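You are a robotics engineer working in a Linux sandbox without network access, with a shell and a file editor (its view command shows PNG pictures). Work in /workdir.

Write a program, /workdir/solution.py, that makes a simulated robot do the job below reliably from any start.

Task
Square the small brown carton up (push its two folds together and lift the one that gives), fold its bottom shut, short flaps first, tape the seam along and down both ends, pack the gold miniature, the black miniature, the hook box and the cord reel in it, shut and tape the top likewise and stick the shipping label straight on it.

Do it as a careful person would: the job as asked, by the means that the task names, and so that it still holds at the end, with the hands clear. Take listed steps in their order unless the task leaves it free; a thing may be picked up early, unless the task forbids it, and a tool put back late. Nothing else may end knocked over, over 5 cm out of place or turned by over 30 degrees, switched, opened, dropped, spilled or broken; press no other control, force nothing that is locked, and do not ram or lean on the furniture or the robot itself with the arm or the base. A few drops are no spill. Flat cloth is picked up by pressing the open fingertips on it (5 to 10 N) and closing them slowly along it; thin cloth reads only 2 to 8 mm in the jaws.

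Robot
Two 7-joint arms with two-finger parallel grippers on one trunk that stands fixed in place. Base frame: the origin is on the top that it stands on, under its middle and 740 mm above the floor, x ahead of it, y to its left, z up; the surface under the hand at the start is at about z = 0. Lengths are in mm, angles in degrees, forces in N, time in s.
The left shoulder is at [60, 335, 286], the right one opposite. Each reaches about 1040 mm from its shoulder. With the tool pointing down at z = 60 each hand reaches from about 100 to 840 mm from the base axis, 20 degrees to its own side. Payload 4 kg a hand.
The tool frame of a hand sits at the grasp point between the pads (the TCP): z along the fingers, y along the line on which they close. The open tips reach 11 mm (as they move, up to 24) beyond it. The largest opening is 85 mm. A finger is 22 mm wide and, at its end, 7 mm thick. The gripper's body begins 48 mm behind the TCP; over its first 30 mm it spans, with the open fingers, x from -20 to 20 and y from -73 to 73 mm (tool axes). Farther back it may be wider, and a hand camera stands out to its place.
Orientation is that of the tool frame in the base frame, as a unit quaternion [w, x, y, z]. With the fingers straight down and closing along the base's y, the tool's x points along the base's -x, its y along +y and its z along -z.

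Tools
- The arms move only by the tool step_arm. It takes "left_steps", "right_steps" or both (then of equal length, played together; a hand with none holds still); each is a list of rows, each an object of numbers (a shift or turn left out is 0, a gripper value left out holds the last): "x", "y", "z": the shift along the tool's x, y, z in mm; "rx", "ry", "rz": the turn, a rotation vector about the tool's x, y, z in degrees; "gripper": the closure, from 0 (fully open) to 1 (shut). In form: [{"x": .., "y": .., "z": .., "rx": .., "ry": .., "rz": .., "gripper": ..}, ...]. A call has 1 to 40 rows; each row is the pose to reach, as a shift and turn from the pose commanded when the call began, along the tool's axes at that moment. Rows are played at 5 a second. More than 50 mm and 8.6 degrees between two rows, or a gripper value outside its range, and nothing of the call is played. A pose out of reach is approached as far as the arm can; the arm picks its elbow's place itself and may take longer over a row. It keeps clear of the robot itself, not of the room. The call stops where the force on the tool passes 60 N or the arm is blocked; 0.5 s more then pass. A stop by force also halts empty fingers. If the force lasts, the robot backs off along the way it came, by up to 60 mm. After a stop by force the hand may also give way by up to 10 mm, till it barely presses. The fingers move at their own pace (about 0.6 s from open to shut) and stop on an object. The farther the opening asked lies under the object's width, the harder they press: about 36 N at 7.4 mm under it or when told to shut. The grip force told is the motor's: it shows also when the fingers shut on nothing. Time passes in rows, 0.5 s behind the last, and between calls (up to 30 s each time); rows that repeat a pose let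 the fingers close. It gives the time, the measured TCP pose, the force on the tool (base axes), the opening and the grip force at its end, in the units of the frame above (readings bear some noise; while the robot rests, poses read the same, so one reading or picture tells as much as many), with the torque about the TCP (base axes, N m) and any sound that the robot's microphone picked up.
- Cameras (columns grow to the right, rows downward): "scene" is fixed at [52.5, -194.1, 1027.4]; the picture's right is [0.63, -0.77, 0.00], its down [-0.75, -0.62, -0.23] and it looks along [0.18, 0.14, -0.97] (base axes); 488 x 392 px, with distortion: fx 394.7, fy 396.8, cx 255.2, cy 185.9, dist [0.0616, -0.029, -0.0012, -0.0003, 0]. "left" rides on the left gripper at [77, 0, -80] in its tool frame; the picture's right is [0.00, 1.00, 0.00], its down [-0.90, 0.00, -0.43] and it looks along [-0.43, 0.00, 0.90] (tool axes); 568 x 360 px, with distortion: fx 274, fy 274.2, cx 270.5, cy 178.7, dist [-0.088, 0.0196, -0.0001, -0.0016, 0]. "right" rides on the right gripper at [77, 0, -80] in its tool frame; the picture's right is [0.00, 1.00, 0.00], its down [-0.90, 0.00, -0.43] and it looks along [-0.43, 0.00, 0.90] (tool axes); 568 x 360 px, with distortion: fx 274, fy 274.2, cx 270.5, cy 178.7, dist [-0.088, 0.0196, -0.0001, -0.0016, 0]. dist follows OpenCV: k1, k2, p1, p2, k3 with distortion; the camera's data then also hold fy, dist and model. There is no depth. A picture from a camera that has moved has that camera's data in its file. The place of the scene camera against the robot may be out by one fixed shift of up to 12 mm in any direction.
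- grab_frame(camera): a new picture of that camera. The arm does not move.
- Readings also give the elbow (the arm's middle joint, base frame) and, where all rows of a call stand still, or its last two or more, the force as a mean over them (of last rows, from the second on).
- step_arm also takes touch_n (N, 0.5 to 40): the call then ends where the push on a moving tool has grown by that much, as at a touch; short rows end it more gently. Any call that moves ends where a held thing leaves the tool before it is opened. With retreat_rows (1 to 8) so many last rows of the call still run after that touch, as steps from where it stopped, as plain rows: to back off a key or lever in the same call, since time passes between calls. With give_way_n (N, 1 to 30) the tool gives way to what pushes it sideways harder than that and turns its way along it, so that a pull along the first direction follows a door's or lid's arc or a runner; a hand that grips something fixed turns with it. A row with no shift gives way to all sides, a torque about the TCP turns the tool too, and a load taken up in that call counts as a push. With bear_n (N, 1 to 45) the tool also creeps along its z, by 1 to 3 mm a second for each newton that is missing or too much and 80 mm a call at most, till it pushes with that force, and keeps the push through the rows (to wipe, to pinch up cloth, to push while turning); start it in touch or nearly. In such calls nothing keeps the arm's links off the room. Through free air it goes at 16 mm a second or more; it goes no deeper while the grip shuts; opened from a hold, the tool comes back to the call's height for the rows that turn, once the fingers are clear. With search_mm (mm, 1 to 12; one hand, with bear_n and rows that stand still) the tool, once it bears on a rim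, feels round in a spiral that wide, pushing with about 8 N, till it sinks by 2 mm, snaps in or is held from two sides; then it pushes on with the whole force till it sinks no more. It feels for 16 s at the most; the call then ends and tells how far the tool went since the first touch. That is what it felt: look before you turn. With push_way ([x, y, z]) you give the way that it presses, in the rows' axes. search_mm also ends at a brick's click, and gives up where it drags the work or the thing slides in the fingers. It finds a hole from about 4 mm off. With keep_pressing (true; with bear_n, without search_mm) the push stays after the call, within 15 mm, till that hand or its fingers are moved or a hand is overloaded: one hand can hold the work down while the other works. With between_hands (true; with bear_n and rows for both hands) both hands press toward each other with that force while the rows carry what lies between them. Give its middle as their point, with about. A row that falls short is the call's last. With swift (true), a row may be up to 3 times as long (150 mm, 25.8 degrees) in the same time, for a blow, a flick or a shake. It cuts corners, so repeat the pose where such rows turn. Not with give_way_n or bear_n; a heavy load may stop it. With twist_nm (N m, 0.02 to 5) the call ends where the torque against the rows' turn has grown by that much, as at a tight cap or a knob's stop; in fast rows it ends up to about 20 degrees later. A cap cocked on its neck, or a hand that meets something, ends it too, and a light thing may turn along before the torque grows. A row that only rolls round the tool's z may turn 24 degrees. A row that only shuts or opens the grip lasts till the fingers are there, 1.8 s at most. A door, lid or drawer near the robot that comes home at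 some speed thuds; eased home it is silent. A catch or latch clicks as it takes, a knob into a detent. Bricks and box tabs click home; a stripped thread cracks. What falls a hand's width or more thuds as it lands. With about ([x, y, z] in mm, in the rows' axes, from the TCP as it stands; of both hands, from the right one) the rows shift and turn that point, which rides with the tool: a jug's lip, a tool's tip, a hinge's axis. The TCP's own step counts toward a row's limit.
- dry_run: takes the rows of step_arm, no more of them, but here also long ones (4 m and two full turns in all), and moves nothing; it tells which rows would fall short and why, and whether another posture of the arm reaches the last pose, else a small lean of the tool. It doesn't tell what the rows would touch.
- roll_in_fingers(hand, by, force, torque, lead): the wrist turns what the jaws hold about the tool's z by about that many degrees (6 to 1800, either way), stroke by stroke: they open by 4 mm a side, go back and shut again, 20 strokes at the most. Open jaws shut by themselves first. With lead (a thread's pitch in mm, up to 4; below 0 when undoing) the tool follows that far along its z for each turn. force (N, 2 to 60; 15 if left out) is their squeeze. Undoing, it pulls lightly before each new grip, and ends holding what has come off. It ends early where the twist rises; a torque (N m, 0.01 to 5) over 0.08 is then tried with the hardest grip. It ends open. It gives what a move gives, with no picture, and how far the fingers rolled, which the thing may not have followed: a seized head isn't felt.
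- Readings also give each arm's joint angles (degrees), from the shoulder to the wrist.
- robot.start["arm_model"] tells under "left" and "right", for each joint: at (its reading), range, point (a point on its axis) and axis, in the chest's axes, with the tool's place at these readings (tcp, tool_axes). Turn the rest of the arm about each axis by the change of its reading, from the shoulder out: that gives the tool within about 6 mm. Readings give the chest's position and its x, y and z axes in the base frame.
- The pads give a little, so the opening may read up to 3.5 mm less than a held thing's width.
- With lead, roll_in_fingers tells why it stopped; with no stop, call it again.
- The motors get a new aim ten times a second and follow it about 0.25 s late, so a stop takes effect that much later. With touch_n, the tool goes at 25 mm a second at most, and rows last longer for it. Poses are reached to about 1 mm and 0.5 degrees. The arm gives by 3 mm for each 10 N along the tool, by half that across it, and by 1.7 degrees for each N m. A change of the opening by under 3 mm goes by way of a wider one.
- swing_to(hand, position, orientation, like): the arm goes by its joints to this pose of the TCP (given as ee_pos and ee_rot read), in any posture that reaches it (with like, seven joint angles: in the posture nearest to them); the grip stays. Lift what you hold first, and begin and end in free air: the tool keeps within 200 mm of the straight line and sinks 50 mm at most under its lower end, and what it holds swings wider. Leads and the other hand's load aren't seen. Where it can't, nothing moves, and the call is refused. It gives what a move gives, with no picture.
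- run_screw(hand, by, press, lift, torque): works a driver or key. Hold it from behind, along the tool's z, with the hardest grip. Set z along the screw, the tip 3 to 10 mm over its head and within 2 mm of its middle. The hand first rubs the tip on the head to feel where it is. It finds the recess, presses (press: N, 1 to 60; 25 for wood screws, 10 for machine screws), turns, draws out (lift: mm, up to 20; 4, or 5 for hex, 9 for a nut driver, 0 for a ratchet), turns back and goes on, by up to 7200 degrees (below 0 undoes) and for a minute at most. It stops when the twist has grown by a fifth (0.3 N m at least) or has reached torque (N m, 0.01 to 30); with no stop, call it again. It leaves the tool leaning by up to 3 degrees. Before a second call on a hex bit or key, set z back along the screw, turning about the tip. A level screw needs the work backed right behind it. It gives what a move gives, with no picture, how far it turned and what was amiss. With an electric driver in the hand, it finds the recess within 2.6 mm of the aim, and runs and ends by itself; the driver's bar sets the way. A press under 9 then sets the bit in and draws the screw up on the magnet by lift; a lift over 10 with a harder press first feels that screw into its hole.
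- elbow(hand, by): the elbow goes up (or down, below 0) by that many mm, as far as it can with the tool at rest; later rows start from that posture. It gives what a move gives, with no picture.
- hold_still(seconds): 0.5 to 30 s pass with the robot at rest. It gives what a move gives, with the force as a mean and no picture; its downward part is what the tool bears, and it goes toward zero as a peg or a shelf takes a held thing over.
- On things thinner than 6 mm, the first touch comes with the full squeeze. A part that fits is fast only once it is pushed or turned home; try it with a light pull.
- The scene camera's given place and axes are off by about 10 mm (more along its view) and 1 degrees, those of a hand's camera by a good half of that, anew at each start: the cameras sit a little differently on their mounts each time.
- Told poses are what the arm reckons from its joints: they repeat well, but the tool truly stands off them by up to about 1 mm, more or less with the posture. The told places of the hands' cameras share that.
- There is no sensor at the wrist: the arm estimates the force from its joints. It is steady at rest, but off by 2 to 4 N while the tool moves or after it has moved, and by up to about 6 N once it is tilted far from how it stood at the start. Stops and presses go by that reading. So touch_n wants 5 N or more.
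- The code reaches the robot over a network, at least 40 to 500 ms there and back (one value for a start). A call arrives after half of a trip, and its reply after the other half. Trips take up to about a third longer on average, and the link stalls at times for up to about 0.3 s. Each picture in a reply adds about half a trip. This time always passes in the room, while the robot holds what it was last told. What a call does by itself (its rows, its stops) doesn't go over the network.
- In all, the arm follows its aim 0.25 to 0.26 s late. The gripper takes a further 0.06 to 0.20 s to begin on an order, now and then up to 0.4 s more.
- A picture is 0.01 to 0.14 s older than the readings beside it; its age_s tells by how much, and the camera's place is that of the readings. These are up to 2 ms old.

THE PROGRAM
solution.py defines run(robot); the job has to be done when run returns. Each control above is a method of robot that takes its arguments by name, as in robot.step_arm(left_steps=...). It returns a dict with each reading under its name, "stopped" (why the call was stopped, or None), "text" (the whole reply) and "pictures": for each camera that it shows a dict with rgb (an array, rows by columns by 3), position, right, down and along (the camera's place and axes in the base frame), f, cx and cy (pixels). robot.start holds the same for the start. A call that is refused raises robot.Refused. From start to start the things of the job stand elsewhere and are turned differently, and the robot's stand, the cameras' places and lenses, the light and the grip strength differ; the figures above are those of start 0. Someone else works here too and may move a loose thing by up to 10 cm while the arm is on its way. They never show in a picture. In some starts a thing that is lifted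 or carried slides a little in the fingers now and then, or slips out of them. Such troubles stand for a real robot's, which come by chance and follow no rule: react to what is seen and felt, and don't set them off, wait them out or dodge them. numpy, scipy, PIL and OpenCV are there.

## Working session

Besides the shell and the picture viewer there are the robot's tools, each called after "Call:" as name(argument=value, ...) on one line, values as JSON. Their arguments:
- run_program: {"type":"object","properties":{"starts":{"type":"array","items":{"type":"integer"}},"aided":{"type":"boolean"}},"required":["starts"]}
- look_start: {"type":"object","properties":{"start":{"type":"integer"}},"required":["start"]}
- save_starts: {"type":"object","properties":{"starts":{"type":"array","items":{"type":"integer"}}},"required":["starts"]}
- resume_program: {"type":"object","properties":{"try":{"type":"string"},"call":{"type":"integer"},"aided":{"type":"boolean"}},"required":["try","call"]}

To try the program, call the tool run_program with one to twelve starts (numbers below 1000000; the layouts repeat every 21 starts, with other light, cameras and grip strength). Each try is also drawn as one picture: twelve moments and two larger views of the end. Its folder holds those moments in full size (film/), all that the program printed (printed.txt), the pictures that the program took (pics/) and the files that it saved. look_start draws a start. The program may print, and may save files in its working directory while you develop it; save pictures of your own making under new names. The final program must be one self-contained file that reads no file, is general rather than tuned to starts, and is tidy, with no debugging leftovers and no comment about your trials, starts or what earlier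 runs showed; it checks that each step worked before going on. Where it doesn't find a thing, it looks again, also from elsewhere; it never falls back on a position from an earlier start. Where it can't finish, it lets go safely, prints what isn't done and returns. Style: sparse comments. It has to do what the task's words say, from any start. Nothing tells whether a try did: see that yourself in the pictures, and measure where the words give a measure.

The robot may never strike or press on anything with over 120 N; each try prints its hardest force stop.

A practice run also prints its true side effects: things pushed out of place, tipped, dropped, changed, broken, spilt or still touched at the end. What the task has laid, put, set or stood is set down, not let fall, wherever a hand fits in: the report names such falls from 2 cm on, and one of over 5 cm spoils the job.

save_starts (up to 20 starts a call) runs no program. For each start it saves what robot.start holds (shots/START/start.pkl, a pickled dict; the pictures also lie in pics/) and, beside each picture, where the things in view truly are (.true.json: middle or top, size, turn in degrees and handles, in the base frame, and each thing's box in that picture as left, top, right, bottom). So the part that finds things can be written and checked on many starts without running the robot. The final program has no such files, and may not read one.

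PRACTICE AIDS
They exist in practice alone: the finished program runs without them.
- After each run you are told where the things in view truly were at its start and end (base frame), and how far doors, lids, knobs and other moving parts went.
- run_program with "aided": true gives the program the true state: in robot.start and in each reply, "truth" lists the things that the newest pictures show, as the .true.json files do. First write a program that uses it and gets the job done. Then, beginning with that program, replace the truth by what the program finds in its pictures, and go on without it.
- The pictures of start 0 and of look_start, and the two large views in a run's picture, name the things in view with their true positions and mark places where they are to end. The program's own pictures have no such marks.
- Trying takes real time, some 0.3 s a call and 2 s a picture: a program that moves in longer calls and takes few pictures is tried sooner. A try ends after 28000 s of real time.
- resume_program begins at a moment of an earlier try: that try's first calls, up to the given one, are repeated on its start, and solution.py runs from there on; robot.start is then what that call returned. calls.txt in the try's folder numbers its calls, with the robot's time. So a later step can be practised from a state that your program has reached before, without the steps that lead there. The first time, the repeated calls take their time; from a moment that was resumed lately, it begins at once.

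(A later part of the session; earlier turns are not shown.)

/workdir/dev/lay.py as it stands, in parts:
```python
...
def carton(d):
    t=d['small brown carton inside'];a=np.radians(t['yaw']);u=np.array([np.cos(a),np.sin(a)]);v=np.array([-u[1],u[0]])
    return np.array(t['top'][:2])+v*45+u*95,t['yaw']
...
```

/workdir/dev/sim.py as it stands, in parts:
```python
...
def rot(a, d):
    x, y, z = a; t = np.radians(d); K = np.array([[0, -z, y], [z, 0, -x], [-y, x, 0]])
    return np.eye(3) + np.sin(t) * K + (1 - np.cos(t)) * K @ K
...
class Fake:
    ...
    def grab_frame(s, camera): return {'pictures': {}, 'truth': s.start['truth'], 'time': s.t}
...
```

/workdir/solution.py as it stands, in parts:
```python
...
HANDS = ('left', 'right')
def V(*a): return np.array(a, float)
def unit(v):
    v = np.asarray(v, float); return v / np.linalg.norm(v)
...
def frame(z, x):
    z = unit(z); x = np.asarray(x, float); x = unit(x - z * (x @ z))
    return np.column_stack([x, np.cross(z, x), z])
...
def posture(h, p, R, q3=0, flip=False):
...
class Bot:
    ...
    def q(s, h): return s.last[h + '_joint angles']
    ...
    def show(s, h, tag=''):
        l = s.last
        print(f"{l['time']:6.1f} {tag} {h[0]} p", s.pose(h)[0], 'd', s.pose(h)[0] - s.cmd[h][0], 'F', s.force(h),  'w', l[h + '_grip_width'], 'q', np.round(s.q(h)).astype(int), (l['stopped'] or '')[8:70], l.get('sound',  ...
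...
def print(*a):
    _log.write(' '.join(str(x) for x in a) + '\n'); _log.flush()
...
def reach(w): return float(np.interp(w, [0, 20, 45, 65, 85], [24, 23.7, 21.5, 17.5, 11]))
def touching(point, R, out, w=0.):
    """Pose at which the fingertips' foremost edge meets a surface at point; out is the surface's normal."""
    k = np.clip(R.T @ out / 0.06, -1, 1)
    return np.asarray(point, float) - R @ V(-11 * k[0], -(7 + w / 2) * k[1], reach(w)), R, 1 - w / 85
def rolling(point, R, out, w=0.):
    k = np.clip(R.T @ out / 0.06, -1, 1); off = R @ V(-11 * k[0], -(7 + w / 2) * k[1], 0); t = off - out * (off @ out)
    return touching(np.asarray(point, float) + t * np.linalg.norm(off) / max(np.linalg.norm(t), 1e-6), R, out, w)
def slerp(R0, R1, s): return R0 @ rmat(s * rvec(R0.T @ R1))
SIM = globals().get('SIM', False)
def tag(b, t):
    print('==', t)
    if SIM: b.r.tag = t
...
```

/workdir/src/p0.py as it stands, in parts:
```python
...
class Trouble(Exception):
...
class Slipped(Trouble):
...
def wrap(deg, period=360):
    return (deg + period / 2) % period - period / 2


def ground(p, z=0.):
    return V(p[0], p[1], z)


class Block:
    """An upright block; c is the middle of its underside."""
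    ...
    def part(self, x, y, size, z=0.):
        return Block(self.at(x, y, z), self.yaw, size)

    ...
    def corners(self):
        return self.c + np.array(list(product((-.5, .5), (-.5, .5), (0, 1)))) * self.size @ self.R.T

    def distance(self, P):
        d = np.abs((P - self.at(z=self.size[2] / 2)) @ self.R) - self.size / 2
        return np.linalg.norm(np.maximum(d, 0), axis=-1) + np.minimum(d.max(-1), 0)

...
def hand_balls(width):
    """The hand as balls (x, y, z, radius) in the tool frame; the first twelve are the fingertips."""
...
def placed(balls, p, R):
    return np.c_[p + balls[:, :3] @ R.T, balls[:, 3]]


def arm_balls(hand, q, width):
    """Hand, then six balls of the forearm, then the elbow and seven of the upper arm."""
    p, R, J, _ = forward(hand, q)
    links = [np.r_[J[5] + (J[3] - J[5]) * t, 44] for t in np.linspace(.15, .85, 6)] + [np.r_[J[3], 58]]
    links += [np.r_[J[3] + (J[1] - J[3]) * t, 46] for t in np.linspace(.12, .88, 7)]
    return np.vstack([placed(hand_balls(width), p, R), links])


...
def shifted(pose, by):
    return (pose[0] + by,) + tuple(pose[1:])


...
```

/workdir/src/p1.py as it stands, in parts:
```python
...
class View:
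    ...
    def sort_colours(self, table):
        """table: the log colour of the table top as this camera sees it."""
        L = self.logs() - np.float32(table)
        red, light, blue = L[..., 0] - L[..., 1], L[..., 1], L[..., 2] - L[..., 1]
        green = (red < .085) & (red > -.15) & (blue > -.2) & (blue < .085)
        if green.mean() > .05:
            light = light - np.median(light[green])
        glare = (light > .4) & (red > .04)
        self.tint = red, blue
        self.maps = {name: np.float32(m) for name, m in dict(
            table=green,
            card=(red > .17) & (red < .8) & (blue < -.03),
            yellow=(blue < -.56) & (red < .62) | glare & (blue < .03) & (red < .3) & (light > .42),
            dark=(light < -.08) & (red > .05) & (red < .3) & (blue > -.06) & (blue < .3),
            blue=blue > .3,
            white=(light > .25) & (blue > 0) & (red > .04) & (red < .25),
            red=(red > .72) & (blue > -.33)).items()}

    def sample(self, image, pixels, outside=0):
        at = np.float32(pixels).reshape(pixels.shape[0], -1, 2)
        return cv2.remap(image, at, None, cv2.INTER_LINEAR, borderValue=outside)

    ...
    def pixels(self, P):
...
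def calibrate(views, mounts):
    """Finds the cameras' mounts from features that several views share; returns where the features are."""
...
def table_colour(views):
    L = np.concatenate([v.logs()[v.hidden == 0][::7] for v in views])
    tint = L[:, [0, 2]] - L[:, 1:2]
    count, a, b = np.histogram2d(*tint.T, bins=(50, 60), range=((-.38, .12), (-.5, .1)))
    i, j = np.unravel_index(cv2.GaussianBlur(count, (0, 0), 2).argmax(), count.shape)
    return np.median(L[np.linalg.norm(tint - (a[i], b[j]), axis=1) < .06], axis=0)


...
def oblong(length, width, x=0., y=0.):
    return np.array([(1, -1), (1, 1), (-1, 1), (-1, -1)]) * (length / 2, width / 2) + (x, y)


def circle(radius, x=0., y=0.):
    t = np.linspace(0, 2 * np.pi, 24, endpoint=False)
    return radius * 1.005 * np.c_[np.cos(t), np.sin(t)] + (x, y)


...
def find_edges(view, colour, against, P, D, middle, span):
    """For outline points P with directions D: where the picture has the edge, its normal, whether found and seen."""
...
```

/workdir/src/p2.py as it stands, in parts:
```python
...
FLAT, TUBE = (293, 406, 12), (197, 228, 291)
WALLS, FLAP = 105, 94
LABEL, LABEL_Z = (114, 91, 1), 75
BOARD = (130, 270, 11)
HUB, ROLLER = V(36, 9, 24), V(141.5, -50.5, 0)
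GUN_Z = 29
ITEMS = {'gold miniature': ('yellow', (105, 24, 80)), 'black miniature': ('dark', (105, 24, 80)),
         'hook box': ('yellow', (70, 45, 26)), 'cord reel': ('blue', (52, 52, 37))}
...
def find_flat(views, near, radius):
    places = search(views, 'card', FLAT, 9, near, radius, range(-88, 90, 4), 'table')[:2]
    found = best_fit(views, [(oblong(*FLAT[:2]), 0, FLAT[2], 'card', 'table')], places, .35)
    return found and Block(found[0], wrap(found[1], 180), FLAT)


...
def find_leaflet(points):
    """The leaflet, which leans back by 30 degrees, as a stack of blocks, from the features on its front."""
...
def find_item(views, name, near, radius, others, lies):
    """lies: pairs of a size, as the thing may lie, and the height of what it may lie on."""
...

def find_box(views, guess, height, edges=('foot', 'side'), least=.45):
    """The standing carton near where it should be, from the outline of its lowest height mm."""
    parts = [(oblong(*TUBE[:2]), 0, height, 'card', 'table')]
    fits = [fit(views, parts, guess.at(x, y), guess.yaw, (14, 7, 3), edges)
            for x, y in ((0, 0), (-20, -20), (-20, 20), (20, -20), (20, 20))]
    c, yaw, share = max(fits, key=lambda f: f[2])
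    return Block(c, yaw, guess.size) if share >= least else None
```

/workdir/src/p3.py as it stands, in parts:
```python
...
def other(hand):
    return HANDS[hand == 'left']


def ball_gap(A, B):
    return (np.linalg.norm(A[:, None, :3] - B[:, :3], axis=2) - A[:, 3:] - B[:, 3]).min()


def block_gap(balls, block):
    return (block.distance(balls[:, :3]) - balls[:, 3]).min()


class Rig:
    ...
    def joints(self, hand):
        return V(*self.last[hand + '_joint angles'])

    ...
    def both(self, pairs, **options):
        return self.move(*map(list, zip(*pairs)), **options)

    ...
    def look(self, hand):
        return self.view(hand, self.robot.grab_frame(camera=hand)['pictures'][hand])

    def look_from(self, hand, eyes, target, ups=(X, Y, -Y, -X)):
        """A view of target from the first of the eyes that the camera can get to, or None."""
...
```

```bash
cd /workdir && cat > src/p4.py <<'E'


# ---------------------------------------------------------------- hand poses for the single steps

DOWN = frame(-Z, X)
PARK = {'left': (V(300, 470, 300), DOWN), 'right': (V(300, -400, 330), DOWN)}
SURVEY = {'left': [((400, 150, 400), (220, 170, 0), X), ((260, 190, 400), (260, 170, 0), X),
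                   ((300, 230, 330), (480, -50, 80), Z), ((330, 200, 430), (330, 120, 0), V(.3, -1, 0)),
                   ((330, 100, 420), (330, 170, 0), V(-.3, -1, 0))],
          'right': [((330, -470, 380), (230, -470, 0), X), ((330, -130, 430), (180, -170, 0), X),
                    ((300, -420, 320), (470, -130, 80), Z), ((280, -300, 430), (300, -230, 0), V(.3, 1, 0)),
                    ((300, -100, 420), (300, -220, 0), V(-.3, 1, 0))]}
STOP, PIVOT, LIFT = frame(V(-.68, 0, -1), -Y), frame(V(-.56, .4, -.72), -Y), frame(V(0, -.3, -1), X)
ON_GUN = V(-52, -17, 0), frame(V(1, 0, -1), X)
FLOOR = 8
SLOTS = {'gold miniature': (19.5, -45, 90), 'black miniature': (-19.5, -45, 90),
         'hook box': (0, 55, -90), 'cord reel': (0, 55, -90)}


def at_folds(left, right):
    """Shut fingertips that far outside the two folds, in the flat carton's frame."""
    return (touching(V(40, 205 + left, 4), frame(V(-.4, 0, -1), V(.8, -1, 0)), Y),
            (V(45, -216 - right, 6) - 24 * STOP[:, 2], STOP, 0))


def lifting(y, z):
    """The half-open left hand with the pad of its outer finger at y and the tip at z."""
    return V(20, y, z) - LIFT @ V(0, 22.5 * np.sign(LIFT[1, 1]), 21), LIFT, 45


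def clamping(middle, angle, half):
    """Both hands on the tube's side walls as it turns upright: the left turns it, the right is a pivot."""
    Q = rot(Y, angle)
    P = middle + Q @ V(-12, 0, 52)
    return touching(P + half * Y, Q @ frame(-Y, Z - X), Y, 85), touching(P - half * Y, PIVOT, -Y)


def on_flap(hinge, out, angle, R, radius, gap=0):
    """Shut fingertips on the outside of a flap that is folded in by angle."""
    c, s = np.cos(np.radians(angle)), np.sin(np.radians(angle))
    normal = c * out + s * Z
    return rolling(hinge + radius * (c * Z - s * out) + (2 + gap) * normal, R, normal)


def gun_at(y, z, steep):
    """The tape gun with its roller at y and z over the seam, and its handle ahead and raised by steep."""
    G = frame(X, V(0, np.cos(np.radians(steep)), -np.sin(np.radians(steep))))
    return V(0, y, z) - G @ ROLLER, G


def pinching(edge, width, pitch=50):
    """The left hand at the edge of a label that runs along x; its lower pad stays put as the fingers shut."""
    Q = rot(Y, pitch)
    R = frame(Q @ rot(Z, -42) @ X, -Q @ rot(Z, -42) @ Y)
    return edge + Q @ V(11, 0, width / 2) - 24 * R[:, 2], R, width


def gun_balls(p, R):
    """The tape gun as balls in the frame of a tool that has the pose p, R on it."""
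    balls = np.array([(x, -17, 0, 18) for x in range(-140, -20, 24)] + [(*c, 0, 34) for c in circle(27, *HUB[:2])[::3]]
                     + [(x, y, z, 14) for x, y in ((100, -32), (125, -20), (140, -49)) for z in (-16, 16)], float)
    return np.c_[(balls[:, :3] - p) @ R, balls[:, 3]]


def squaring_place(flat, things):
    """Where the flat carton can be pushed to so that it rises and turns clear of everything."""
    low = [b for name, blocks in things.items() for b in blocks[:1] if name not in ITEMS and name != 'carton']
    high = [BRACKET, things['label'][0], Block((60, -330, 45), 45, (90, 90, 300))]
    all_things = [b for name, blocks in things.items() for b in blocks if name != 'carton']
    poses = [(at_folds(0, 0)[0], lifting(220, 4), clamping(V(0, 72, 113), 0, 120)[0], clamping(V(0, 72, 146), 90, 120)[0]),
             (at_folds(0, 0)[1], touching(V(45, -23, 14), PIVOT, -Y), clamping(V(0, 72, 113), 0, 120)[1])]
    hands = [np.vstack([placed(hand_balls(pose[2])[4:], *pose[:2]) for pose in side]) for side in poses]
    pushers = [placed(hand_balls(0)[4:], *pose[:2]) for pose in at_folds(0, 0)]
    fixed = np.vstack(list(COLUMNS.values()))

    def room(at, balls):
        balls = placed(np.vstack(balls), at.c, at.R)
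        return min([block_gap(balls, b) for b in all_things] + [ball_gap(balls, fixed) - 8])

    def worth(x):
        at = Block((x[0], x[1], 0), x[2], FLAT)
        zones = (at.part(0, 48, (293, 315, 230)), at.part(0, 62, (293, 285, 230)), at.part(0, 25, (293, 360, 230)))
        least = min([at.gap(b) for b in low] + [z.gap(b) for z, b in zip(zones, high)] + [room(at, hands)])
        for k in (.3, .55, .8):
            on_way = Block(flat.c + (at.c - flat.c) * k, flat.yaw + (at.yaw - flat.yaw) * k, FLAT)
            least = min([least, room(on_way, pushers) + 4] + [on_way.gap(b) + 8 for b in low])
        return min(least, 14) - .02 * np.linalg.norm((x - (195, -162, -27)) * (1, 1, 4)), least

    random = np.random.default_rng(0)
    best = V(195, -162, -27)
    value = worth(best)
    for spread in np.geomspace(35, 1.5, 500):
        x = best + random.normal(0, spread, 3) * (1, 1, .3)
        if (new := worth(x)) > value:
            best, value = x, new
    return Block((best[0], best[1], 0), best[2], FLAT), value[1]


def packing_place(name, size, hold, packed):
    """A steady place in the carton's frame where the hand fits in, as near as may be to the thing's usual one."""
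    walls = [Block((145 * s, 0, 0), 0, (100, 400, 200)) for s in (-1, 1)] + [Block((0, 160 * s, 0), 0, (400, 100, 200)) for s in (-1, 1)]
    usual = SLOTS[name]
    places = [usual] + list(product(range(-60, 61, 10), range(-75, 76, 10), (90, -90)))
    for x, y, yaw in sorted(places, key=lambda p: np.linalg.norm(np.subtract(p, usual) * (1, 1, .1))):
        under = [b for b in packed if b.gap(Block((x, y, 0), yaw, (size[0], size[1], 200))) < 3]
        z = max([FLOOR] + [b.c[2] + b.size[2] for b in under])
        steady = not under or any(b.c[2] + b.size[2] == z and b.part(0, 0, b.size - (24, 24, 0)).distance(V(x, y, z)) < 1 for b in under)
        spot = Block((x, y, z), yaw, size)
        hand = placed(hand_balls(min(size[1] + 8, 85)), *spot.put((hold * Z, DOWN)))
        if (steady and z + size[2] < 94 and min(spot.gap(b) for b in walls) > 6
                and min(block_gap(hand, b) for b in walls + packed) > 1):
            return spot
    raise Trouble(f'there is no room for the {name}')


def ways_to_lie(name):
    a, b, c = ITEMS[name][1]
    return [(a, b, c), (a, c, b)] + ([] if name == 'cord reel' else [(max(b, c), min(b, c), a)])
E
cat > src/p5.py <<'E'


# ---------------------------------------------------------------- the job

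class Job:
    def __init__(self, robot):
        self.rig = Rig(robot)
        self.flat = self.box = self.gun = self.label = self.home = None
        self.on_gun, self.items, self.packed = ON_GUN, {}, {}

    def steps(self):
        return [('look round', self.survey), ('square the carton up', self.square), ('stand it up', self.stand),
                ('shut and tape the bottom', lambda: self.seal(WALLS + FLAP)), ('turn it over', self.turn_over),
                ('pack it', self.pack), ('shut and tape the top', lambda: self.seal(WALLS)),
                ('stick the label on', self.stick_label)]

    def park(self, hand):
        if np.linalg.norm(self.rig.pose(hand)[0] - PARK[hand][0]) > 10:
            self.rig.travel(hand, PARK[hand])

    # ---- finding things

    def seek(self, what, finder, hand, near, radius, views=()):
        """Calls finder(views, near, radius), with more views from elsewhere until it finds the thing."""
        views = list(views)
        found = finder(views, near, radius) if views else None
        for x, y, z in ((90, 0, 400), (150, -110, 370), (150, 110, 370), (-20, -90, 430), (-20, 90, 430), (230, 0, 340)):
            if found:
                return found
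            eyes = [V(near[0] + x + more, near[1] + y, z) for more in (0, 70, 140)]
            if view := self.rig.look_from(hand, eyes, ground(near)):
                views.append(view)
                found = finder(views, near, radius + 100) if len(views) > 1 else None
        if not found:
            raise Trouble(f"the {what} wasn't found")
        return found

    def approach(self, what, finder, thing, hovers, period=180):
        """Brings the hands over a thing, following it if it has been moved, and returns where it is."""
        for _ in range(4):
            poses = hovers(thing)
            for hand, (pose, swivel) in poses.items():
                self.rig.travel(hand, pose, swivel)
            views = [self.rig.look(hand) for hand in poses]
            seen = finder(views, thing.c, 12)
            if seen and seen.off(thing, period) < 9:
                return thing
            thing = self.seek(what, finder, list(poses)[-1], thing.c, 30)
            self.note(what, thing)
        raise Trouble(f"the {what} doesn't stay in one place")

    def note(self, name, thing):
        """Keeps where a thing is, and the room that it takes."""
        blocks = [thing]
        if name == 'label':
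            self.label = thing
            self.rig.things['feeder'] = [thing.part(30, 0, (110, 116, LABEL_Z), -LABEL_Z)]
        elif name == 'tape gun':
            self.gun = thing
            blocks = [thing.part(68, 0, (172, 125, 58)), thing.part(-85, -17, (138, 24, 46))]
        elif name in ITEMS:
            self.items[name] = thing
        self.rig.things[name] = blocks

    def survey(self):
        rig = self.rig
        rig.things = {'unknown': [Block((350, -100, 0), 0, (800, 1100, 105)), Block((620, -150, 0), 0, (260, 700, 265))]}
        views = {h: [rig.view(h, rig.last['pictures'][h])] for h in HANDS}
        rig.move(*[rig.aim[h] + (85,) for h in HANDS])
        for hand in HANDS:
            self.park(other(hand))
            for eye, target, up in SURVEY[hand]:
                if view := rig.look_from(hand, [V(*eye), V(*eye) + 50 * Z], V(*target), [up]):
                    views[hand].append(view)
        left, right = views['left'], views['right']
        points = calibrate(left + right, list(rig.mounts.values()))
        for hand in HANDS:
            rig.table[hand] = table_colour(views[hand])
            for view in views[hand]:
                view.sort_colours(rig.table[hand])
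        self.flat = self.seek('carton', find_flat, 'right', V(150, -180), 190, left + right)
        self.note('carton', self.flat)
        self.note('label', self.seek('label', find_label, 'right', V(330, -330), 170, right))
        self.note('tape gun', self.seek('tape gun', find_gun, 'right', V(160, -500), 170, right))
        for name in ('cord reel', 'gold miniature', 'hook box', 'black miniature'):
            self.note(name, self.seek(name, self.item_finder(name), 'left', V(260, 200), 270, left))
        middle = np.mean([item.c for item in self.items.values()], axis=0)
        self.note('board', self.seek('board', find_board, 'left', middle, 90, left))
        if leaflet := find_leaflet(points):
            rig.things['leaflet'] = leaflet
            del rig.things['unknown']
        else:
            rig.things['leaflet'] = rig.things.pop('unknown')[1:]
        feeder = rig.things['feeder'][0].corners()
        self.home = Block((np.clip(self.label.corners()[:, 0].min() - 38, 222, 243), np.clip(feeder[:, 1].max() + 158, -100, -45), 0), 0, TUBE)

    def item_finder(self, name, lies=None):
        others = [item for key, item in self.items.items() if key != name]
        lies = lies or [(ITEMS[name][1], BOARD[2])]
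        return lambda views, near, radius: find_item(views, name, near, radius, others, lies)

    def view_box(self, hand):
        eyes = [self.box.at(x, SIDE[hand] * y, z) for x, y, z in ((165, 260, 380), (150, 250, 440), (130, 300, 400), (60, 280, 420))]
        return self.rig.look_from(hand, eyes, self.box.at(z=70))

    def locate(self, height, hands=HANDS, views=()):
        """Finds the standing carton again; its outline is known up to height."""
        edges = ('foot', 'side', 'top') if height == self.box.size[2] else ('foot', 'side')
        views = list(views) + [view for hand in hands if (view := self.view_box(hand))]
        self.box = self.seek('carton', lambda views, near, radius: find_box(views, self.box, height, edges, radius),
                             hands[-1], self.box.c, 20, views)
        self.note('carton', self.box)
        return views

    def set_height(self, height):
        self.box = self.box.part(0, 0, TUBE[:2] + (height,))
        self.note('carton', self.box)

    # ---- squaring and standing up

    def drag(self):
        """Slides the flat carton between the hands to where it has room to rise."""
        rig = self.rig
        flat = self.approach('carton', find_flat, self.flat,
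                             lambda at: {h: (at.put(shifted(p, 130 * Z)), 0) for h, p in zip(HANDS, at_folds(14, 12))})
        place, room = squaring_place(flat, rig.things)
        rig.move(*[shifted(p, 130 * Z) for p in at_folds(14, 12)], within=flat, hold=2)
        rig.move(*[shifted(p, 22 * Z) for p in at_folds(14, 12)], within=flat, v=25)
        if not rig.move(*at_folds(14, 12), within=flat, v=5, touch_n=10):
            raise Trouble('a finger came down on something')
        pinch = at_folds(-4.5, -4.5)
        rig.move(*pinch, within=flat, v=5, hold=2)
        if (rig.give('left') - rig.give('right')) @ flat.R[:, 1] < 1.5:
            raise Trouble("the carton's folds weren't felt")
        way = [Block(flat.c + (place.c - flat.c) * k, flat.yaw + (place.yaw - flat.yaw) * k, FLAT) for k in np.linspace(0, 1, 16)]
        rig.both([[at.put(p) for p in pinch] for at in way[1:]], hold=2)
        left, right = at_folds(12, 0)
        rig.move([left, shifted(left, 110 * Z), lifting(218, 150)], right, within=place)
        self.flat = place
        self.note('carton', place)
        if (seen := find_flat([rig.look('left')], place.c, 20)) and seen.off(place, 180) < 40:
            self.flat = place.part((seen.c - place.c) @ place.R[:, 0], 0, FLAT)
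        return place

    def square(self):
        rig = self.rig
        place = self.drag()
        across = place.R[:, 1]
        rig.move(lifting(218, 14), within=place, v=30)
        rig.move(lifting(218, -8), within=place, v=2, touch_n=6)
        z = np.clip(rig.pose('left')[0][2] - lifting(0, 0)[0][2] + 1, 2, 6)
        rig.move(lifting(218, z), within=place)
        if rig.move(lifting(188, z), within=place, v=2, touch_n=8):
            raise Trouble("the carton's fold wasn't felt")
        fold = (rig.pose('left')[0] - place.put(lifting(0, z))[0]) @ across

        def hands(angle):
            squeeze = np.interp(angle, [4, 10, 18, 33, 50, 70, 80], [9.2, 6.3, 4.2, 2.9, 1.7, .8, 0])
            k = np.interp(angle, [45, 80], [0, 1])
            t, pushed = np.radians(angle), np.radians(min(angle, 80))
            R = slerp(STOP, PIVOT, k)
            return (lifting(fold - squeeze + 220 * (np.cos(t) - np.cos(pushed)), z + 220 * np.sin(t) - np.interp(angle, [20, 70], [0, 3])),
                    (V(45, -205 + squeeze + 220 * (1 - np.cos(pushed)), 6 + 8 * k) - R @ V(-11, 0, 24), R))

        rig.move(*hands(0), within=place, v=3, hold=2)
        for first, last in ((2, 14), (16, 30)):
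            rig.both([hands(a) for a in range(first, last + 1, 2)], within=place, hold=2)
            if (rig.give('left') - rig.give('right')) @ across < 2:
                raise Trouble("the carton's fold didn't rise")
        rig.both([hands(a) for a in range(32, 81, 2)], within=place, hold=2)
        rig.move(right=[shifted(hands(80)[1], by) for by in (V(0, -25, 30), V(0, -50, 250))], within=place)
        # Bent well past square, the creases spring back to about square.
        rig.move([hands(a)[0] for a in range(84, 127, 3)], within=place, hold=2)
        rig.move([hands(a)[0] for a in range(123, 89, -3)], within=place, hold=2)
        self.flat = self.flat.part(0, fold - 220 * np.cos(np.radians(80)) - 97, (TUBE[2], TUBE[0], TUBE[1]))
        self.note('carton', self.flat)

    def stand(self):
        """Stands the tube on its top flaps and carries it to the work place."""
        rig, tube = self.rig, self.flat
        lying, half = 113 * Z, 97
        rig.move(right=clamping(lying, 0, half + 25)[1], within=tube)
        p, R = rig.aim['left']
        rig.move([(p + tube.R @ V(0, 15, 5), R), (p + tube.R @ V(0, 30, 60), R, 85)], tube.put(clamping(lying, 0, half + 3)[1]), v=10)
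        rig.travel('left', tube.put(clamping(lying, 0, half + 35)[0]))
        rig.move(*clamping(lying, 0, half + 3), within=tube, v=10)
        rig.move(*clamping(lying, 0, half - 4), within=tube, v=3, hold=2)
        self.check_squeeze(tube)
        turn = [(Z * (232 + 146 * np.sin(np.radians(a)) + 113 * (np.cos(np.radians(a)) - 1)), a) for a in range(0, 91, 6)]
        rig.both([clamping(middle, a, half - 4) for middle, a in turn + [(156 * Z, 90)]], within=tube, v=20, hold=1)
        self.check_squeeze(tube)
        rig.move(*clamping(143 * Z, 90, half - 4), within=tube, v=3, hold=2)
        left, right = clamping(146 * Z, 90, half + 20)
        rig.move(left, right, within=tube, v=5)
        rig.move(shifted(left, V(0, 30, 190)), shifted(right, V(0, -30, 190)), within=tube)
        self.box = Block(tube.c, tube.yaw + 90, TUBE)
        self.note('carton', self.box)

        def on_flaps(at, z, width):
            return [at.put((V(95 * s, 0, z), frame(-Z, -s * Y), width)) for s in (1, -1)]

        for hand, pose in zip(HANDS, on_flaps(self.box, 345, 68)):
            rig.travel(hand, pose)
        rig.move(*on_flaps(self.box, 345, 68), hold=1)
        rig.move(*on_flaps(self.box, 280, 68), v=20)
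        rig.move(*on_flaps(self.box, 280, 0), hold=3)
        if min(rig.width(h) for h in HANDS) < 1:
            raise Trouble("the carton's flaps weren't caught")
        way = [Block(self.box.c + (self.home.c - self.box.c) * k, self.box.yaw * (1 - k), TUBE) for k in np.linspace(0, 1, 15)]
        rig.both([on_flaps(at, 295, 0) for at in way] + [on_flaps(self.home, 280, 0)], v=10, hold=2)
        rig.move(*on_flaps(self.home, 280, 42), hold=2)
        rig.move(*on_flaps(self.home, 345, 42), v=25)
        self.box = self.home
        self.note('carton', self.box)
        self.locate(190)

    def check_squeeze(self, at):
        if (self.rig.give('left') - self.rig.give('right')) @ at.R[:, 1] < 2:
            raise Trouble("the carton isn't between the hands")

    # ---- shutting and taping

    def fold_short_flaps(self, top):
        """Ends with the left hand's open fingers holding both down."""
        rig, box = self.rig, self.box

        def flap(s, angle, gap=0):
            return on_flap(V(25, 110 * s, top - 3), s * Y, angle, frame(V(-.2, -.62 * s, -1), s * Y), 58, gap)

        def holding(y, z):
            return touching(V(-25, y, top + z), frame(V(.176, 0, -1), X), Z, 85)

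        hover = [shifted(flap(s, 0, 25), 80 * Z) for s in (1, -1)]
        for hand, pose in zip(HANDS, hover):
            rig.travel(hand, box.put(pose))
        rig.move(*hover, within=box, hold=2)
        rig.move(flap(1, 0, 20), flap(-1, 0, 20), within=box, v=20)
        rig.both([(flap(1, a), flap(-1, a)) for a in range(0, 96, 5)], within=box, v=8, hold=2)
        rig.move([flap(1, a) for a in range(90, 30, -10)] + [shifted(flap(1, 40), 95 * Z)], within=box)
        rig.travel('left', box.put(holding(30, 130)))
        rig.move(holding(30, 60), within=box, v=20, hold=1)
        rig.move([holding(67.5 - 58 * np.sin(a), 58 * np.cos(a) - 2) for a in np.radians(range(35, 101, 5))], within=box, v=10, hold=2)
        rig.move(right=[shifted(flap(-1, 95), by) for by in (V(0, -40, 50), V(30, -70, 150))], within=box)
        return [holding(10, 20), holding(20, 130)]

    def fold_long_flaps(self, top, withdraw):
        """Ends with the left hand's open fingers astride the seam."""
        rig, box = self.rig, self.box
        R = frame(V(.34, -.34, -.87), Z)

        def far(angle, gap=0):
            return on_flap(V(95, -78, top), X, angle, frame(V(-.78, 0, -1), -Y), 58, gap)

        def near(angle, gap=0):
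            return on_flap(V(-95, -80, top), -X, angle, R, 62, gap)

        def astride(width, z):
            return touching(V(0, -49, top + z) - unit(X + Y) * (85 - width) / 2, R, Z, width)

        rig.travel('right', box.put(shifted(far(0, 25), 70 * Z)))
        rig.move(right=[shifted(far(0, 25), 70 * Z), far(0, 20)], within=box, v=20)
        rig.move(right=[far(a) for a in range(0, 91, 5)] + [far(90, -4)], within=box, v=8, hold=2)
        if withdraw:
            rig.move(withdraw, within=box, v=25)
        else:
            rig.travel('left', box.put(shifted(near(0, 25), 70 * Z)))
        rig.move([shifted(near(0, 25), 70 * Z), near(0, 20)], within=box, v=25)
        rig.move([near(a) for a in range(0, 91, 5)], within=box, v=8, hold=2)
        rig.move([astride(width, 6) for width in (15, 30, 45, 60, 72, 85)] + [astride(85, -2)], within=box, v=6, hold=2)
        rig.move(right=[shifted(far(90), by) for by in (V(25, 0, 30), V(50, -80, 130))], within=box)
        self.set_height(top)

    def gun_pose(self, gun):
        """The right hand's pose that gives the held gun this pose."""
        return gun[0] + gun[1] @ self.on_gun[0], gun[1] @ self.on_gun[1]

    def fetch_gun(self):
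        rig = self.rig
        self.on_gun = ON_GUN

        def hand(gun, z):
            return self.gun_pose((gun.at(z=GUN_Z + z), gun.R))

        self.park('right')
        gun = self.approach('tape gun', find_gun, self.gun, lambda at: {'right': (hand(at, 160), -35)}, 360)
        rig.move(right=hand(gun, 55) + (55,), v=25)
        if not rig.move(right=hand(gun, 0), v=5, touch_n=12) or not 17 < rig.grip('right', 0) < 27:
            raise Trouble("the tape gun's handle wasn't caught")
        self.hub = hub_in_hand(rig.look('right'), rig.pose('right'), ON_GUN)
        rig.load['right'] = gun_balls(*ON_GUN)
        del rig.things['tape gun']
        rig.move(right=hand(gun, 160), v=25)
        self.park('right')

    def stow_gun(self):
        rig = self.rig

        def hand(z):
            return self.gun_pose((self.gun.at(z=GUN_Z + z), self.gun.R))

        self.park('right')
        rig.travel('right', hand(160), -35)
        rig.move(right=hand(15), v=25)
        rig.move(right=hand(-1), v=3, hold=2)
        rig.load['right'] = NOTHING
        rig.grip('right', 55)
        rig.move(right=hand(160), v=25)
        self.note('tape gun', self.gun)
        self.park('right')

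    def tape(self, top):
        """Runs the gun up the left end, along the seam and down the right end, and cuts."""
        rig, box = self.rig, self.box
        end = TUBE[1] / 2

        def gun(y, z, steep):
            return self.gun_pose(gun_at(y, top + z, steep))

        rig.travel('right', box.put(gun(end + 50, 30, 82)), -40)
        self.hub_now = hub_in_hand(rig.look('right'), rig.pose('right'), ON_GUN)
        roller = (ROLLER - self.on_gun[0]) @ self.on_gun[1]
        astride = shifted(rig.aim['left'], -4 * Z)
        rig.move(astride, box.put(gun(end + 25, -52, 82)), v=20)
        wall = end + 6
        for _ in range(6):
            rig.move(right=gun(wall, -52, 82), within=box, v=3, hold=2)
            missing = 9 - rig.give('right', roller) @ box.R[:, 1]
            if missing < .7:
                break
            wall -= min(1.2 * missing, 5)
        else:
            raise Trouble("the tape gun didn't meet the carton")
        rig.move(right=[gun(wall, -12, 82), gun(wall + 2, -5, 82)], within=box, v=6)
        corner = [gun(wall - 1 + 9 * np.cos(a), 9 * np.sin(a) - 2, 82) for a in np.radians([22, 45, 67, 90])]
        rig.move(right=corner + [gun(100, 7, 80), gun(85, 7, 78)], within=box, v=4, hold=1)
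        rig.move([shifted(astride, box.R @ by) for by in (V(-20, 0, 40), V(-100, -10, 70), V(-120, 100, 90), V(-100, 230, 110))])
        rig.move(right=[gun(40, 7, 70), gun(-40, 7, 55), gun(-95, 7, 40)], within=box, v=8, hold=1)

        def holding(z):
            return touching(V(-55, 60, top + z), frame(V(0, -.3, -1), Y), Z)

        rig.travel('left', box.put(holding(90)))
        rig.move([holding(40), holding(10)], within=box, v=15)
        rig.move(holding(-8), within=box, v=4, hold=2)
        corner = [gun(-end - 11 * np.sin(a), 11 * np.cos(a) - 3, 20) for a in np.radians([0, 30, 60, 90])]
        rig.move(right=[gun(8 - end, 8, 22)] + corner + [gun(-end - 11, -10, 20), gun(-end - 7, -18, 20), gun(-end - 7, -52, 20)],
                 within=box, v=4, w=4, hold=1)
        rig.move(right=[gun(-end - 8, -52, 50), gun(-end - 10, -52, 58)], within=box, w=3.5, hold=2)
        rig.move(right=[gun(-end - 40, -45, 58), gun(-end - 60, 20, 45)], within=box, v=10)
        rig.move([holding(40), holding(130)[:2] + (85,)], within=box)

    def seal(self, top):
        self.fold_long_flaps(top, self.fold_short_flaps(top))
        self.locate(top, ['right'], [self.rig.look('left')])
        self.fetch_gun()
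        self.tape(top)
        self.stow_gun()
        views = self.locate(top)
        self.tabs = [tape_on_end(views, self.box, s) for s in (1, -1)]

    # ---- turning over and packing

    def turn_over(self):
        """The right hand's open fingers turn the carton about the left hand's fingertips."""
        rig, box = self.rig, self.box
        middle, half = box.size[2] / 2, TUBE[1] / 2

        def hands(at, z, angle, pitch, gap):
            Q = rot(Y, angle)
            return (at.put(touching(z * Z + Q @ (12.5 * Z) + (half + gap) * Y, frame(V(-.35, -.45, -1), Y), Y)),
                    at.put(rolling(z * Z + Q @ (19.5 * Z) - (half + gap) * Y, rot(X, -pitch) @ Q @ frame(Y, -Z), -Y, 85)))

        hover = [shifted(pose, 110 * Z) for pose in hands(box, middle, 0, 25, 25)]
        for hand, pose in zip(HANDS, hover):
            rig.travel(hand, pose)
        rig.move(*hover, hold=2)
        rig.move(*hands(box, middle, 0, 25, 25), v=25)
        rig.move(*hands(box, middle, 0, 25, 2), v=8)
        rig.move(*hands(box, middle, 0, 25, -4), v=3, hold=2)
        self.check_squeeze(box)
        way = [hands(box, middle + (170 - middle) * k, 0, 25 * (1 - k), -4) for k in np.linspace(0, 1, 9)[1:]]
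        way += [hands(Block(box.c + (self.home.c - box.c) * k, box.yaw * (1 - k), TUBE), 170, 180 * k, 0, -4) for k in np.linspace(0, 1, 31)[1:]]
        way += [hands(self.home, 170 + (middle - 162) * k, 180, 22 * k, -4) for k in np.linspace(0, 1, 9)[1:]]
        rig.both(way, hold=1)
        self.check_squeeze(self.home)
        rig.move(*hands(self.home, middle - 1, 180, 22, -4), v=3, hold=2)
        left, right = hands(self.home, middle, 180, 22, 15)
        rig.move(left, right, v=4)
        rig.move(shifted(left, 170 * Z), shifted(right, V(20, -40, 70)), v=25)
        self.box = self.home
        self.set_height(WALLS + FLAP)
        self.locate(WALLS - 5)

    def grasp(self, name, item, hold):
        """The hand and its axes that suit best for picking the thing up and putting it in the carton."""
        rig = self.rig
        turns = range(0, 360, 30) if item.size[0] == item.size[1] else (0, 180)
        blocks = [b for key, thing in rig.things.items() for b in thing if key not in (name, 'board')] + ROOM
        options = []
        for hand, turn in product(HANDS, turns):
            R = rot(Z, item.yaw + turn) @ DOWN
            (q, margin), (_, above) = (posture(hand, item.at(z=z), R) for z in (hold, 290))
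            A = arm_balls(hand, q, min(item.size[1] + 22, 85))
            room = min([block_gap(A, b) for b in blocks] + [ball_gap(A, MAST), ball_gap(A[:-14], np.vstack([A[-7:], *COLUMNS.values()])) - 25])
            if min(margin, above) > 3 and room > -2:
                options.append((min(room, 15) * 8 + min(margin, above, 15) * 4 - .2 * abs(q[6] - rig.joints(hand)[6]) + 40 * SIDE[hand], hand, R))
        if not options:
            raise Trouble(f'neither hand can get at the {name}')
        return max(options, key=lambda o: o[0])[1:]

    def pack_one(self, name):
        rig, box = self.rig, self.box
        item = self.items[name]
        width, height = item.size[1:]
        hold = height - 8 if height > 60 else reach(width) + 3
        spot = packing_place(name, item.size, hold, list(self.packed.values()))
        hand, R = self.grasp(name, item, hold)
        self.park(other(hand))
        rig.travel(hand, (ground(item.c, 290), R))
        rig.go(hand, (item.at(z=hold + 110), R, 85), hold=1)
        seen = self.item_finder(name, [(item.size, item.c[2])])([rig.look(hand)], item.c, 12)
        if not seen or np.linalg.norm(seen.c - item.c) > 12:
            rig.go(hand, (ground(item.c, 290), R))
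            raise Slipped(f"the {name} isn't where it was")
        if item.size[0] != item.size[1]:
            R = rot(Z, wrap(seen.yaw - item.yaw, 180)) @ R
        rig.go(hand, (seen.at(z=height + 30), R, min(width + 22, 85)), v=25, hold=1)
        if not rig.go(hand, (seen.at(z=hold), R), v=5, touch_n=10) or abs(rig.grip(hand, width - 9) - width + 1) > 4:
            rig.grip(hand, min(width + 22, 85))
            rig.go(hand, (ground(item.c, 290), R))
            raise Slipped(f"the {name} wasn't caught")
        del rig.things[name]
        rig.load[hand] = np.array([(x, 0, hold - width / 2, width * .6) for x in np.linspace(-.5, .5, 5) * (item.size[0] - width)])
        over = WALLS + FLAP + 30 + hold
        rig.go(hand, [(seen.at(z=hold + 15), R), (ground(seen.c, over), R)], v=35)
        p, R = box.put(spot.put((hold * Z, DOWN)))
        rig.travel(hand, (ground(p, over), R))
        rig.go(hand, (p + 25 * Z, R), v=25)
        rig.go(hand, (p - 1.5 * Z, R), v=3, touch_n=8)
        if rig.width(hand) < width - 5:
            raise Slipped(f'the {name} slipped out of the {hand} hand')
        rig.load[hand] = NOTHING
        rig.grip(hand, min(width + 8, 85))
        rig.go(hand, [(p + 45 * Z, R), (box.at(spot.c[0] / 2, spot.c[1], 260), R)], v=25)
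        self.packed[name] = spot
        del self.items[name]

    def find_again(self, name, near):
        """Looks for a thing that has been moved or has fallen, in the carton too."""
        self.rig.things.pop(name, None)
        lies = list(product(ways_to_lie(name), (0, BOARD[2])))
        item = self.seek(name, self.item_finder(name, lies), 'left', near, 120)
        if self.box.distance(item.at(z=20)) < 0:
            self.packed[name] = Block((item.c - self.box.c) @ self.box.R, item.yaw - self.box.yaw, item.size)
            del self.items[name]
        else:
            self.note(name, item)

    def pack(self):
        rig = self.rig
        for name in ITEMS:
            for _ in range(6):
                if name in self.packed:
                    break
                try:
                    self.pack_one(name)
                except Slipped as slip:
                    print(slip)
                    near = self.items[name].c
                    for hand in HANDS:
                        if len(rig.load[hand]):
                            near, rig.load[hand] = (near + rig.pose(hand)[0]) / 2, NOTHING
                            rig.go(hand, (ground(rig.aim[hand][0], 290), rig.aim[hand][1]))
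                        rig.grip(hand, 85)
                    self.park('right')
                    self.find_again(name, near)
            if name not in self.packed:
                raise Trouble(f"the {name} couldn't be packed")
        self.locate(WALLS - 5)

    # ---- the label

    def stick_label(self):
        rig, box = self.rig, self.box
        top, length = box.size[2], LABEL[0]
        self.note('label', self.seek('label', find_label, 'right', self.label.c, 20))
        rig.travel('right', (V(380, -560, 330), DOWN))
        label = self.label

        def edge(x, z, width, y=0):
            return pinching(V(x - length / 2, y, z), width)

        rig.travel('left', label.put(edge(0, 120, 30, 70)))
        rig.move([edge(0, 100, 30, 70), edge(-14, 25, 30, 10), edge(-12, -2, 30)], within=label, v=25, hold=1)
        rig.move([edge(0, 0, 30), edge(3, 8, 30), edge(10, 20, 30)], within=label, v=3, hold=1)
        rig.move([edge(10, 20, width) for width in (24, 18, 12, 6, 0)], within=label, hold=3)
        rig.move([edge(x, z, 0) for x, z in ((14, 30), (25, 55), (35, 85), (40, 115), (40, 170))], within=label, v=5, hold=2)
        goal = Block(box.at(-48, 0, top), box.yaw - 90, LABEL)

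        def laying(lying, z=0, width=0):
            """The hand when that much of the label, from its free end, lies on the carton."""
            rest = length - lying
            return pinching(V(length / 2 - lying - rest * .545, 0, rest * .84 + z), width)

        rig.move(laying(0, 50), within=goal, v=15, w=4, hold=3)
        rig.look('right')
        rig.move(laying(0, 8), within=goal, v=10, hold=3)
        rig.move([laying(s) for s in (0, 45, 88)], within=goal, v=4, hold=2)

        def pressing(x, y, z):
            return touching(V(x, y, z), frame(V(-.35, 0, -1), X), Z)

        rig.travel('right', goal.put(pressing(15, 0, 90)))
        rig.look('right')
        rig.move(right=[pressing(15, 0, 40), pressing(15, 0, 10)], within=goal, v=15)
        rig.move(right=pressing(15, 0, -4), within=goal, v=3, hold=2)
        rig.move(laying(88, 0, 20), within=goal, hold=3)
        rig.move([shifted(laying(88, 0, 20), by) for by in (V(-25, 0, 0), V(-60, 0, 10))], within=goal, v=4, hold=1)
        rig.move(shifted(laying(88, 0, 20), V(-80, 0, 120)), pressing(15, 0, 120), within=goal)
        rig.look('right')
        self.park('left')
        for y in (0, -20, 20, -36, 36):
            rig.move(right=[pressing(45, y, 15), pressing(45, y, -4)], within=goal, v=10)
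            rig.move(right=[pressing(-54, y, -4), pressing(-54, y, 15)], within=goal, v=10)
        rig.move(right=pressing(0, 0, 150), within=goal)
        self.view_box('right')


def run(robot):
    job = Job(robot)
    steps = job.steps()
    for k, (_, step) in enumerate(steps):
        try:
            step()
        except Trouble as trouble:
            print(f"Stopped: {trouble}. Not done: {', '.join(name for name, _ in steps[k:])}.")
            return
E
python3 - <<'E'
s=open('/workdir/src/p2.py').read()
a=s.index('def find_box(')
s=s[:a]+'''def find_box(views, guess, height, edges, radius):
    """The standing carton near where it should be, from the outline of its lowest height mm."""
    parts = [(oblong(*TUBE[:2]), 0, height, 'solid', 'table')]
    shifts = np.linspace(-radius, radius, int(radius / 20) + 2)
    fits = [fit(views, parts, guess.at(x, y), guess.yaw, (14, 7, 3), edges) for x, y in [(0, 0)] + list(product(shifts, shifts))]
    c, yaw, share = max(fits, key=lambda f: f[2])
    return Block(c, yaw, guess.size) if share >= .4 else None


def tape_on_end(views, box, side):
    """How much more orange the upper middle of an end wall is than the card beside it."""
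    x, z = np.meshgrid([-10, 0, 10, -60, -45, 45, 60], box.size[2] - np.arange(10, 33, 4))
    P = box.c + np.stack([x, 0 * x + side * TUBE[1] / 2, z], -1) @ box.R.T
    view = max(views, key=lambda v: side * unit(v.pose()[0] - P[0, 0]) @ box.R[:, 1])
    red, blue = (view.sample(tint, view.pixels(P)) for tint in view.tint)
    orange = red - blue
    return np.median(orange[:, :3], 1) - np.median(orange[:, 3:], 1)


def hub_in_hand(view, tool, on_gun):
    """Shift (x, y, z) and pitch of the tape gun against the way in which it should lie in the hand."""
    G = tool[1] @ on_gun[1].T
    rim = np.c_[circle(37, *HUB[:2]), np.full(24, HUB[2])]

    def moved(P, x):
        return tool[0] + ((P - on_gun[0]) @ rot(Y, x[3]).T + x[:3]) @ G.T

    x = np.zeros(4)
    for span in (30, 12, 5, 3):
        P = moved(rim, x)
        at, normal, ok, seen = find_edges(view, 'red', None, P, unit(np.roll(P, 1, 0) - np.roll(P, -1, 0)), P.mean(0), span)
        if ok.sum() < 8:
            return None
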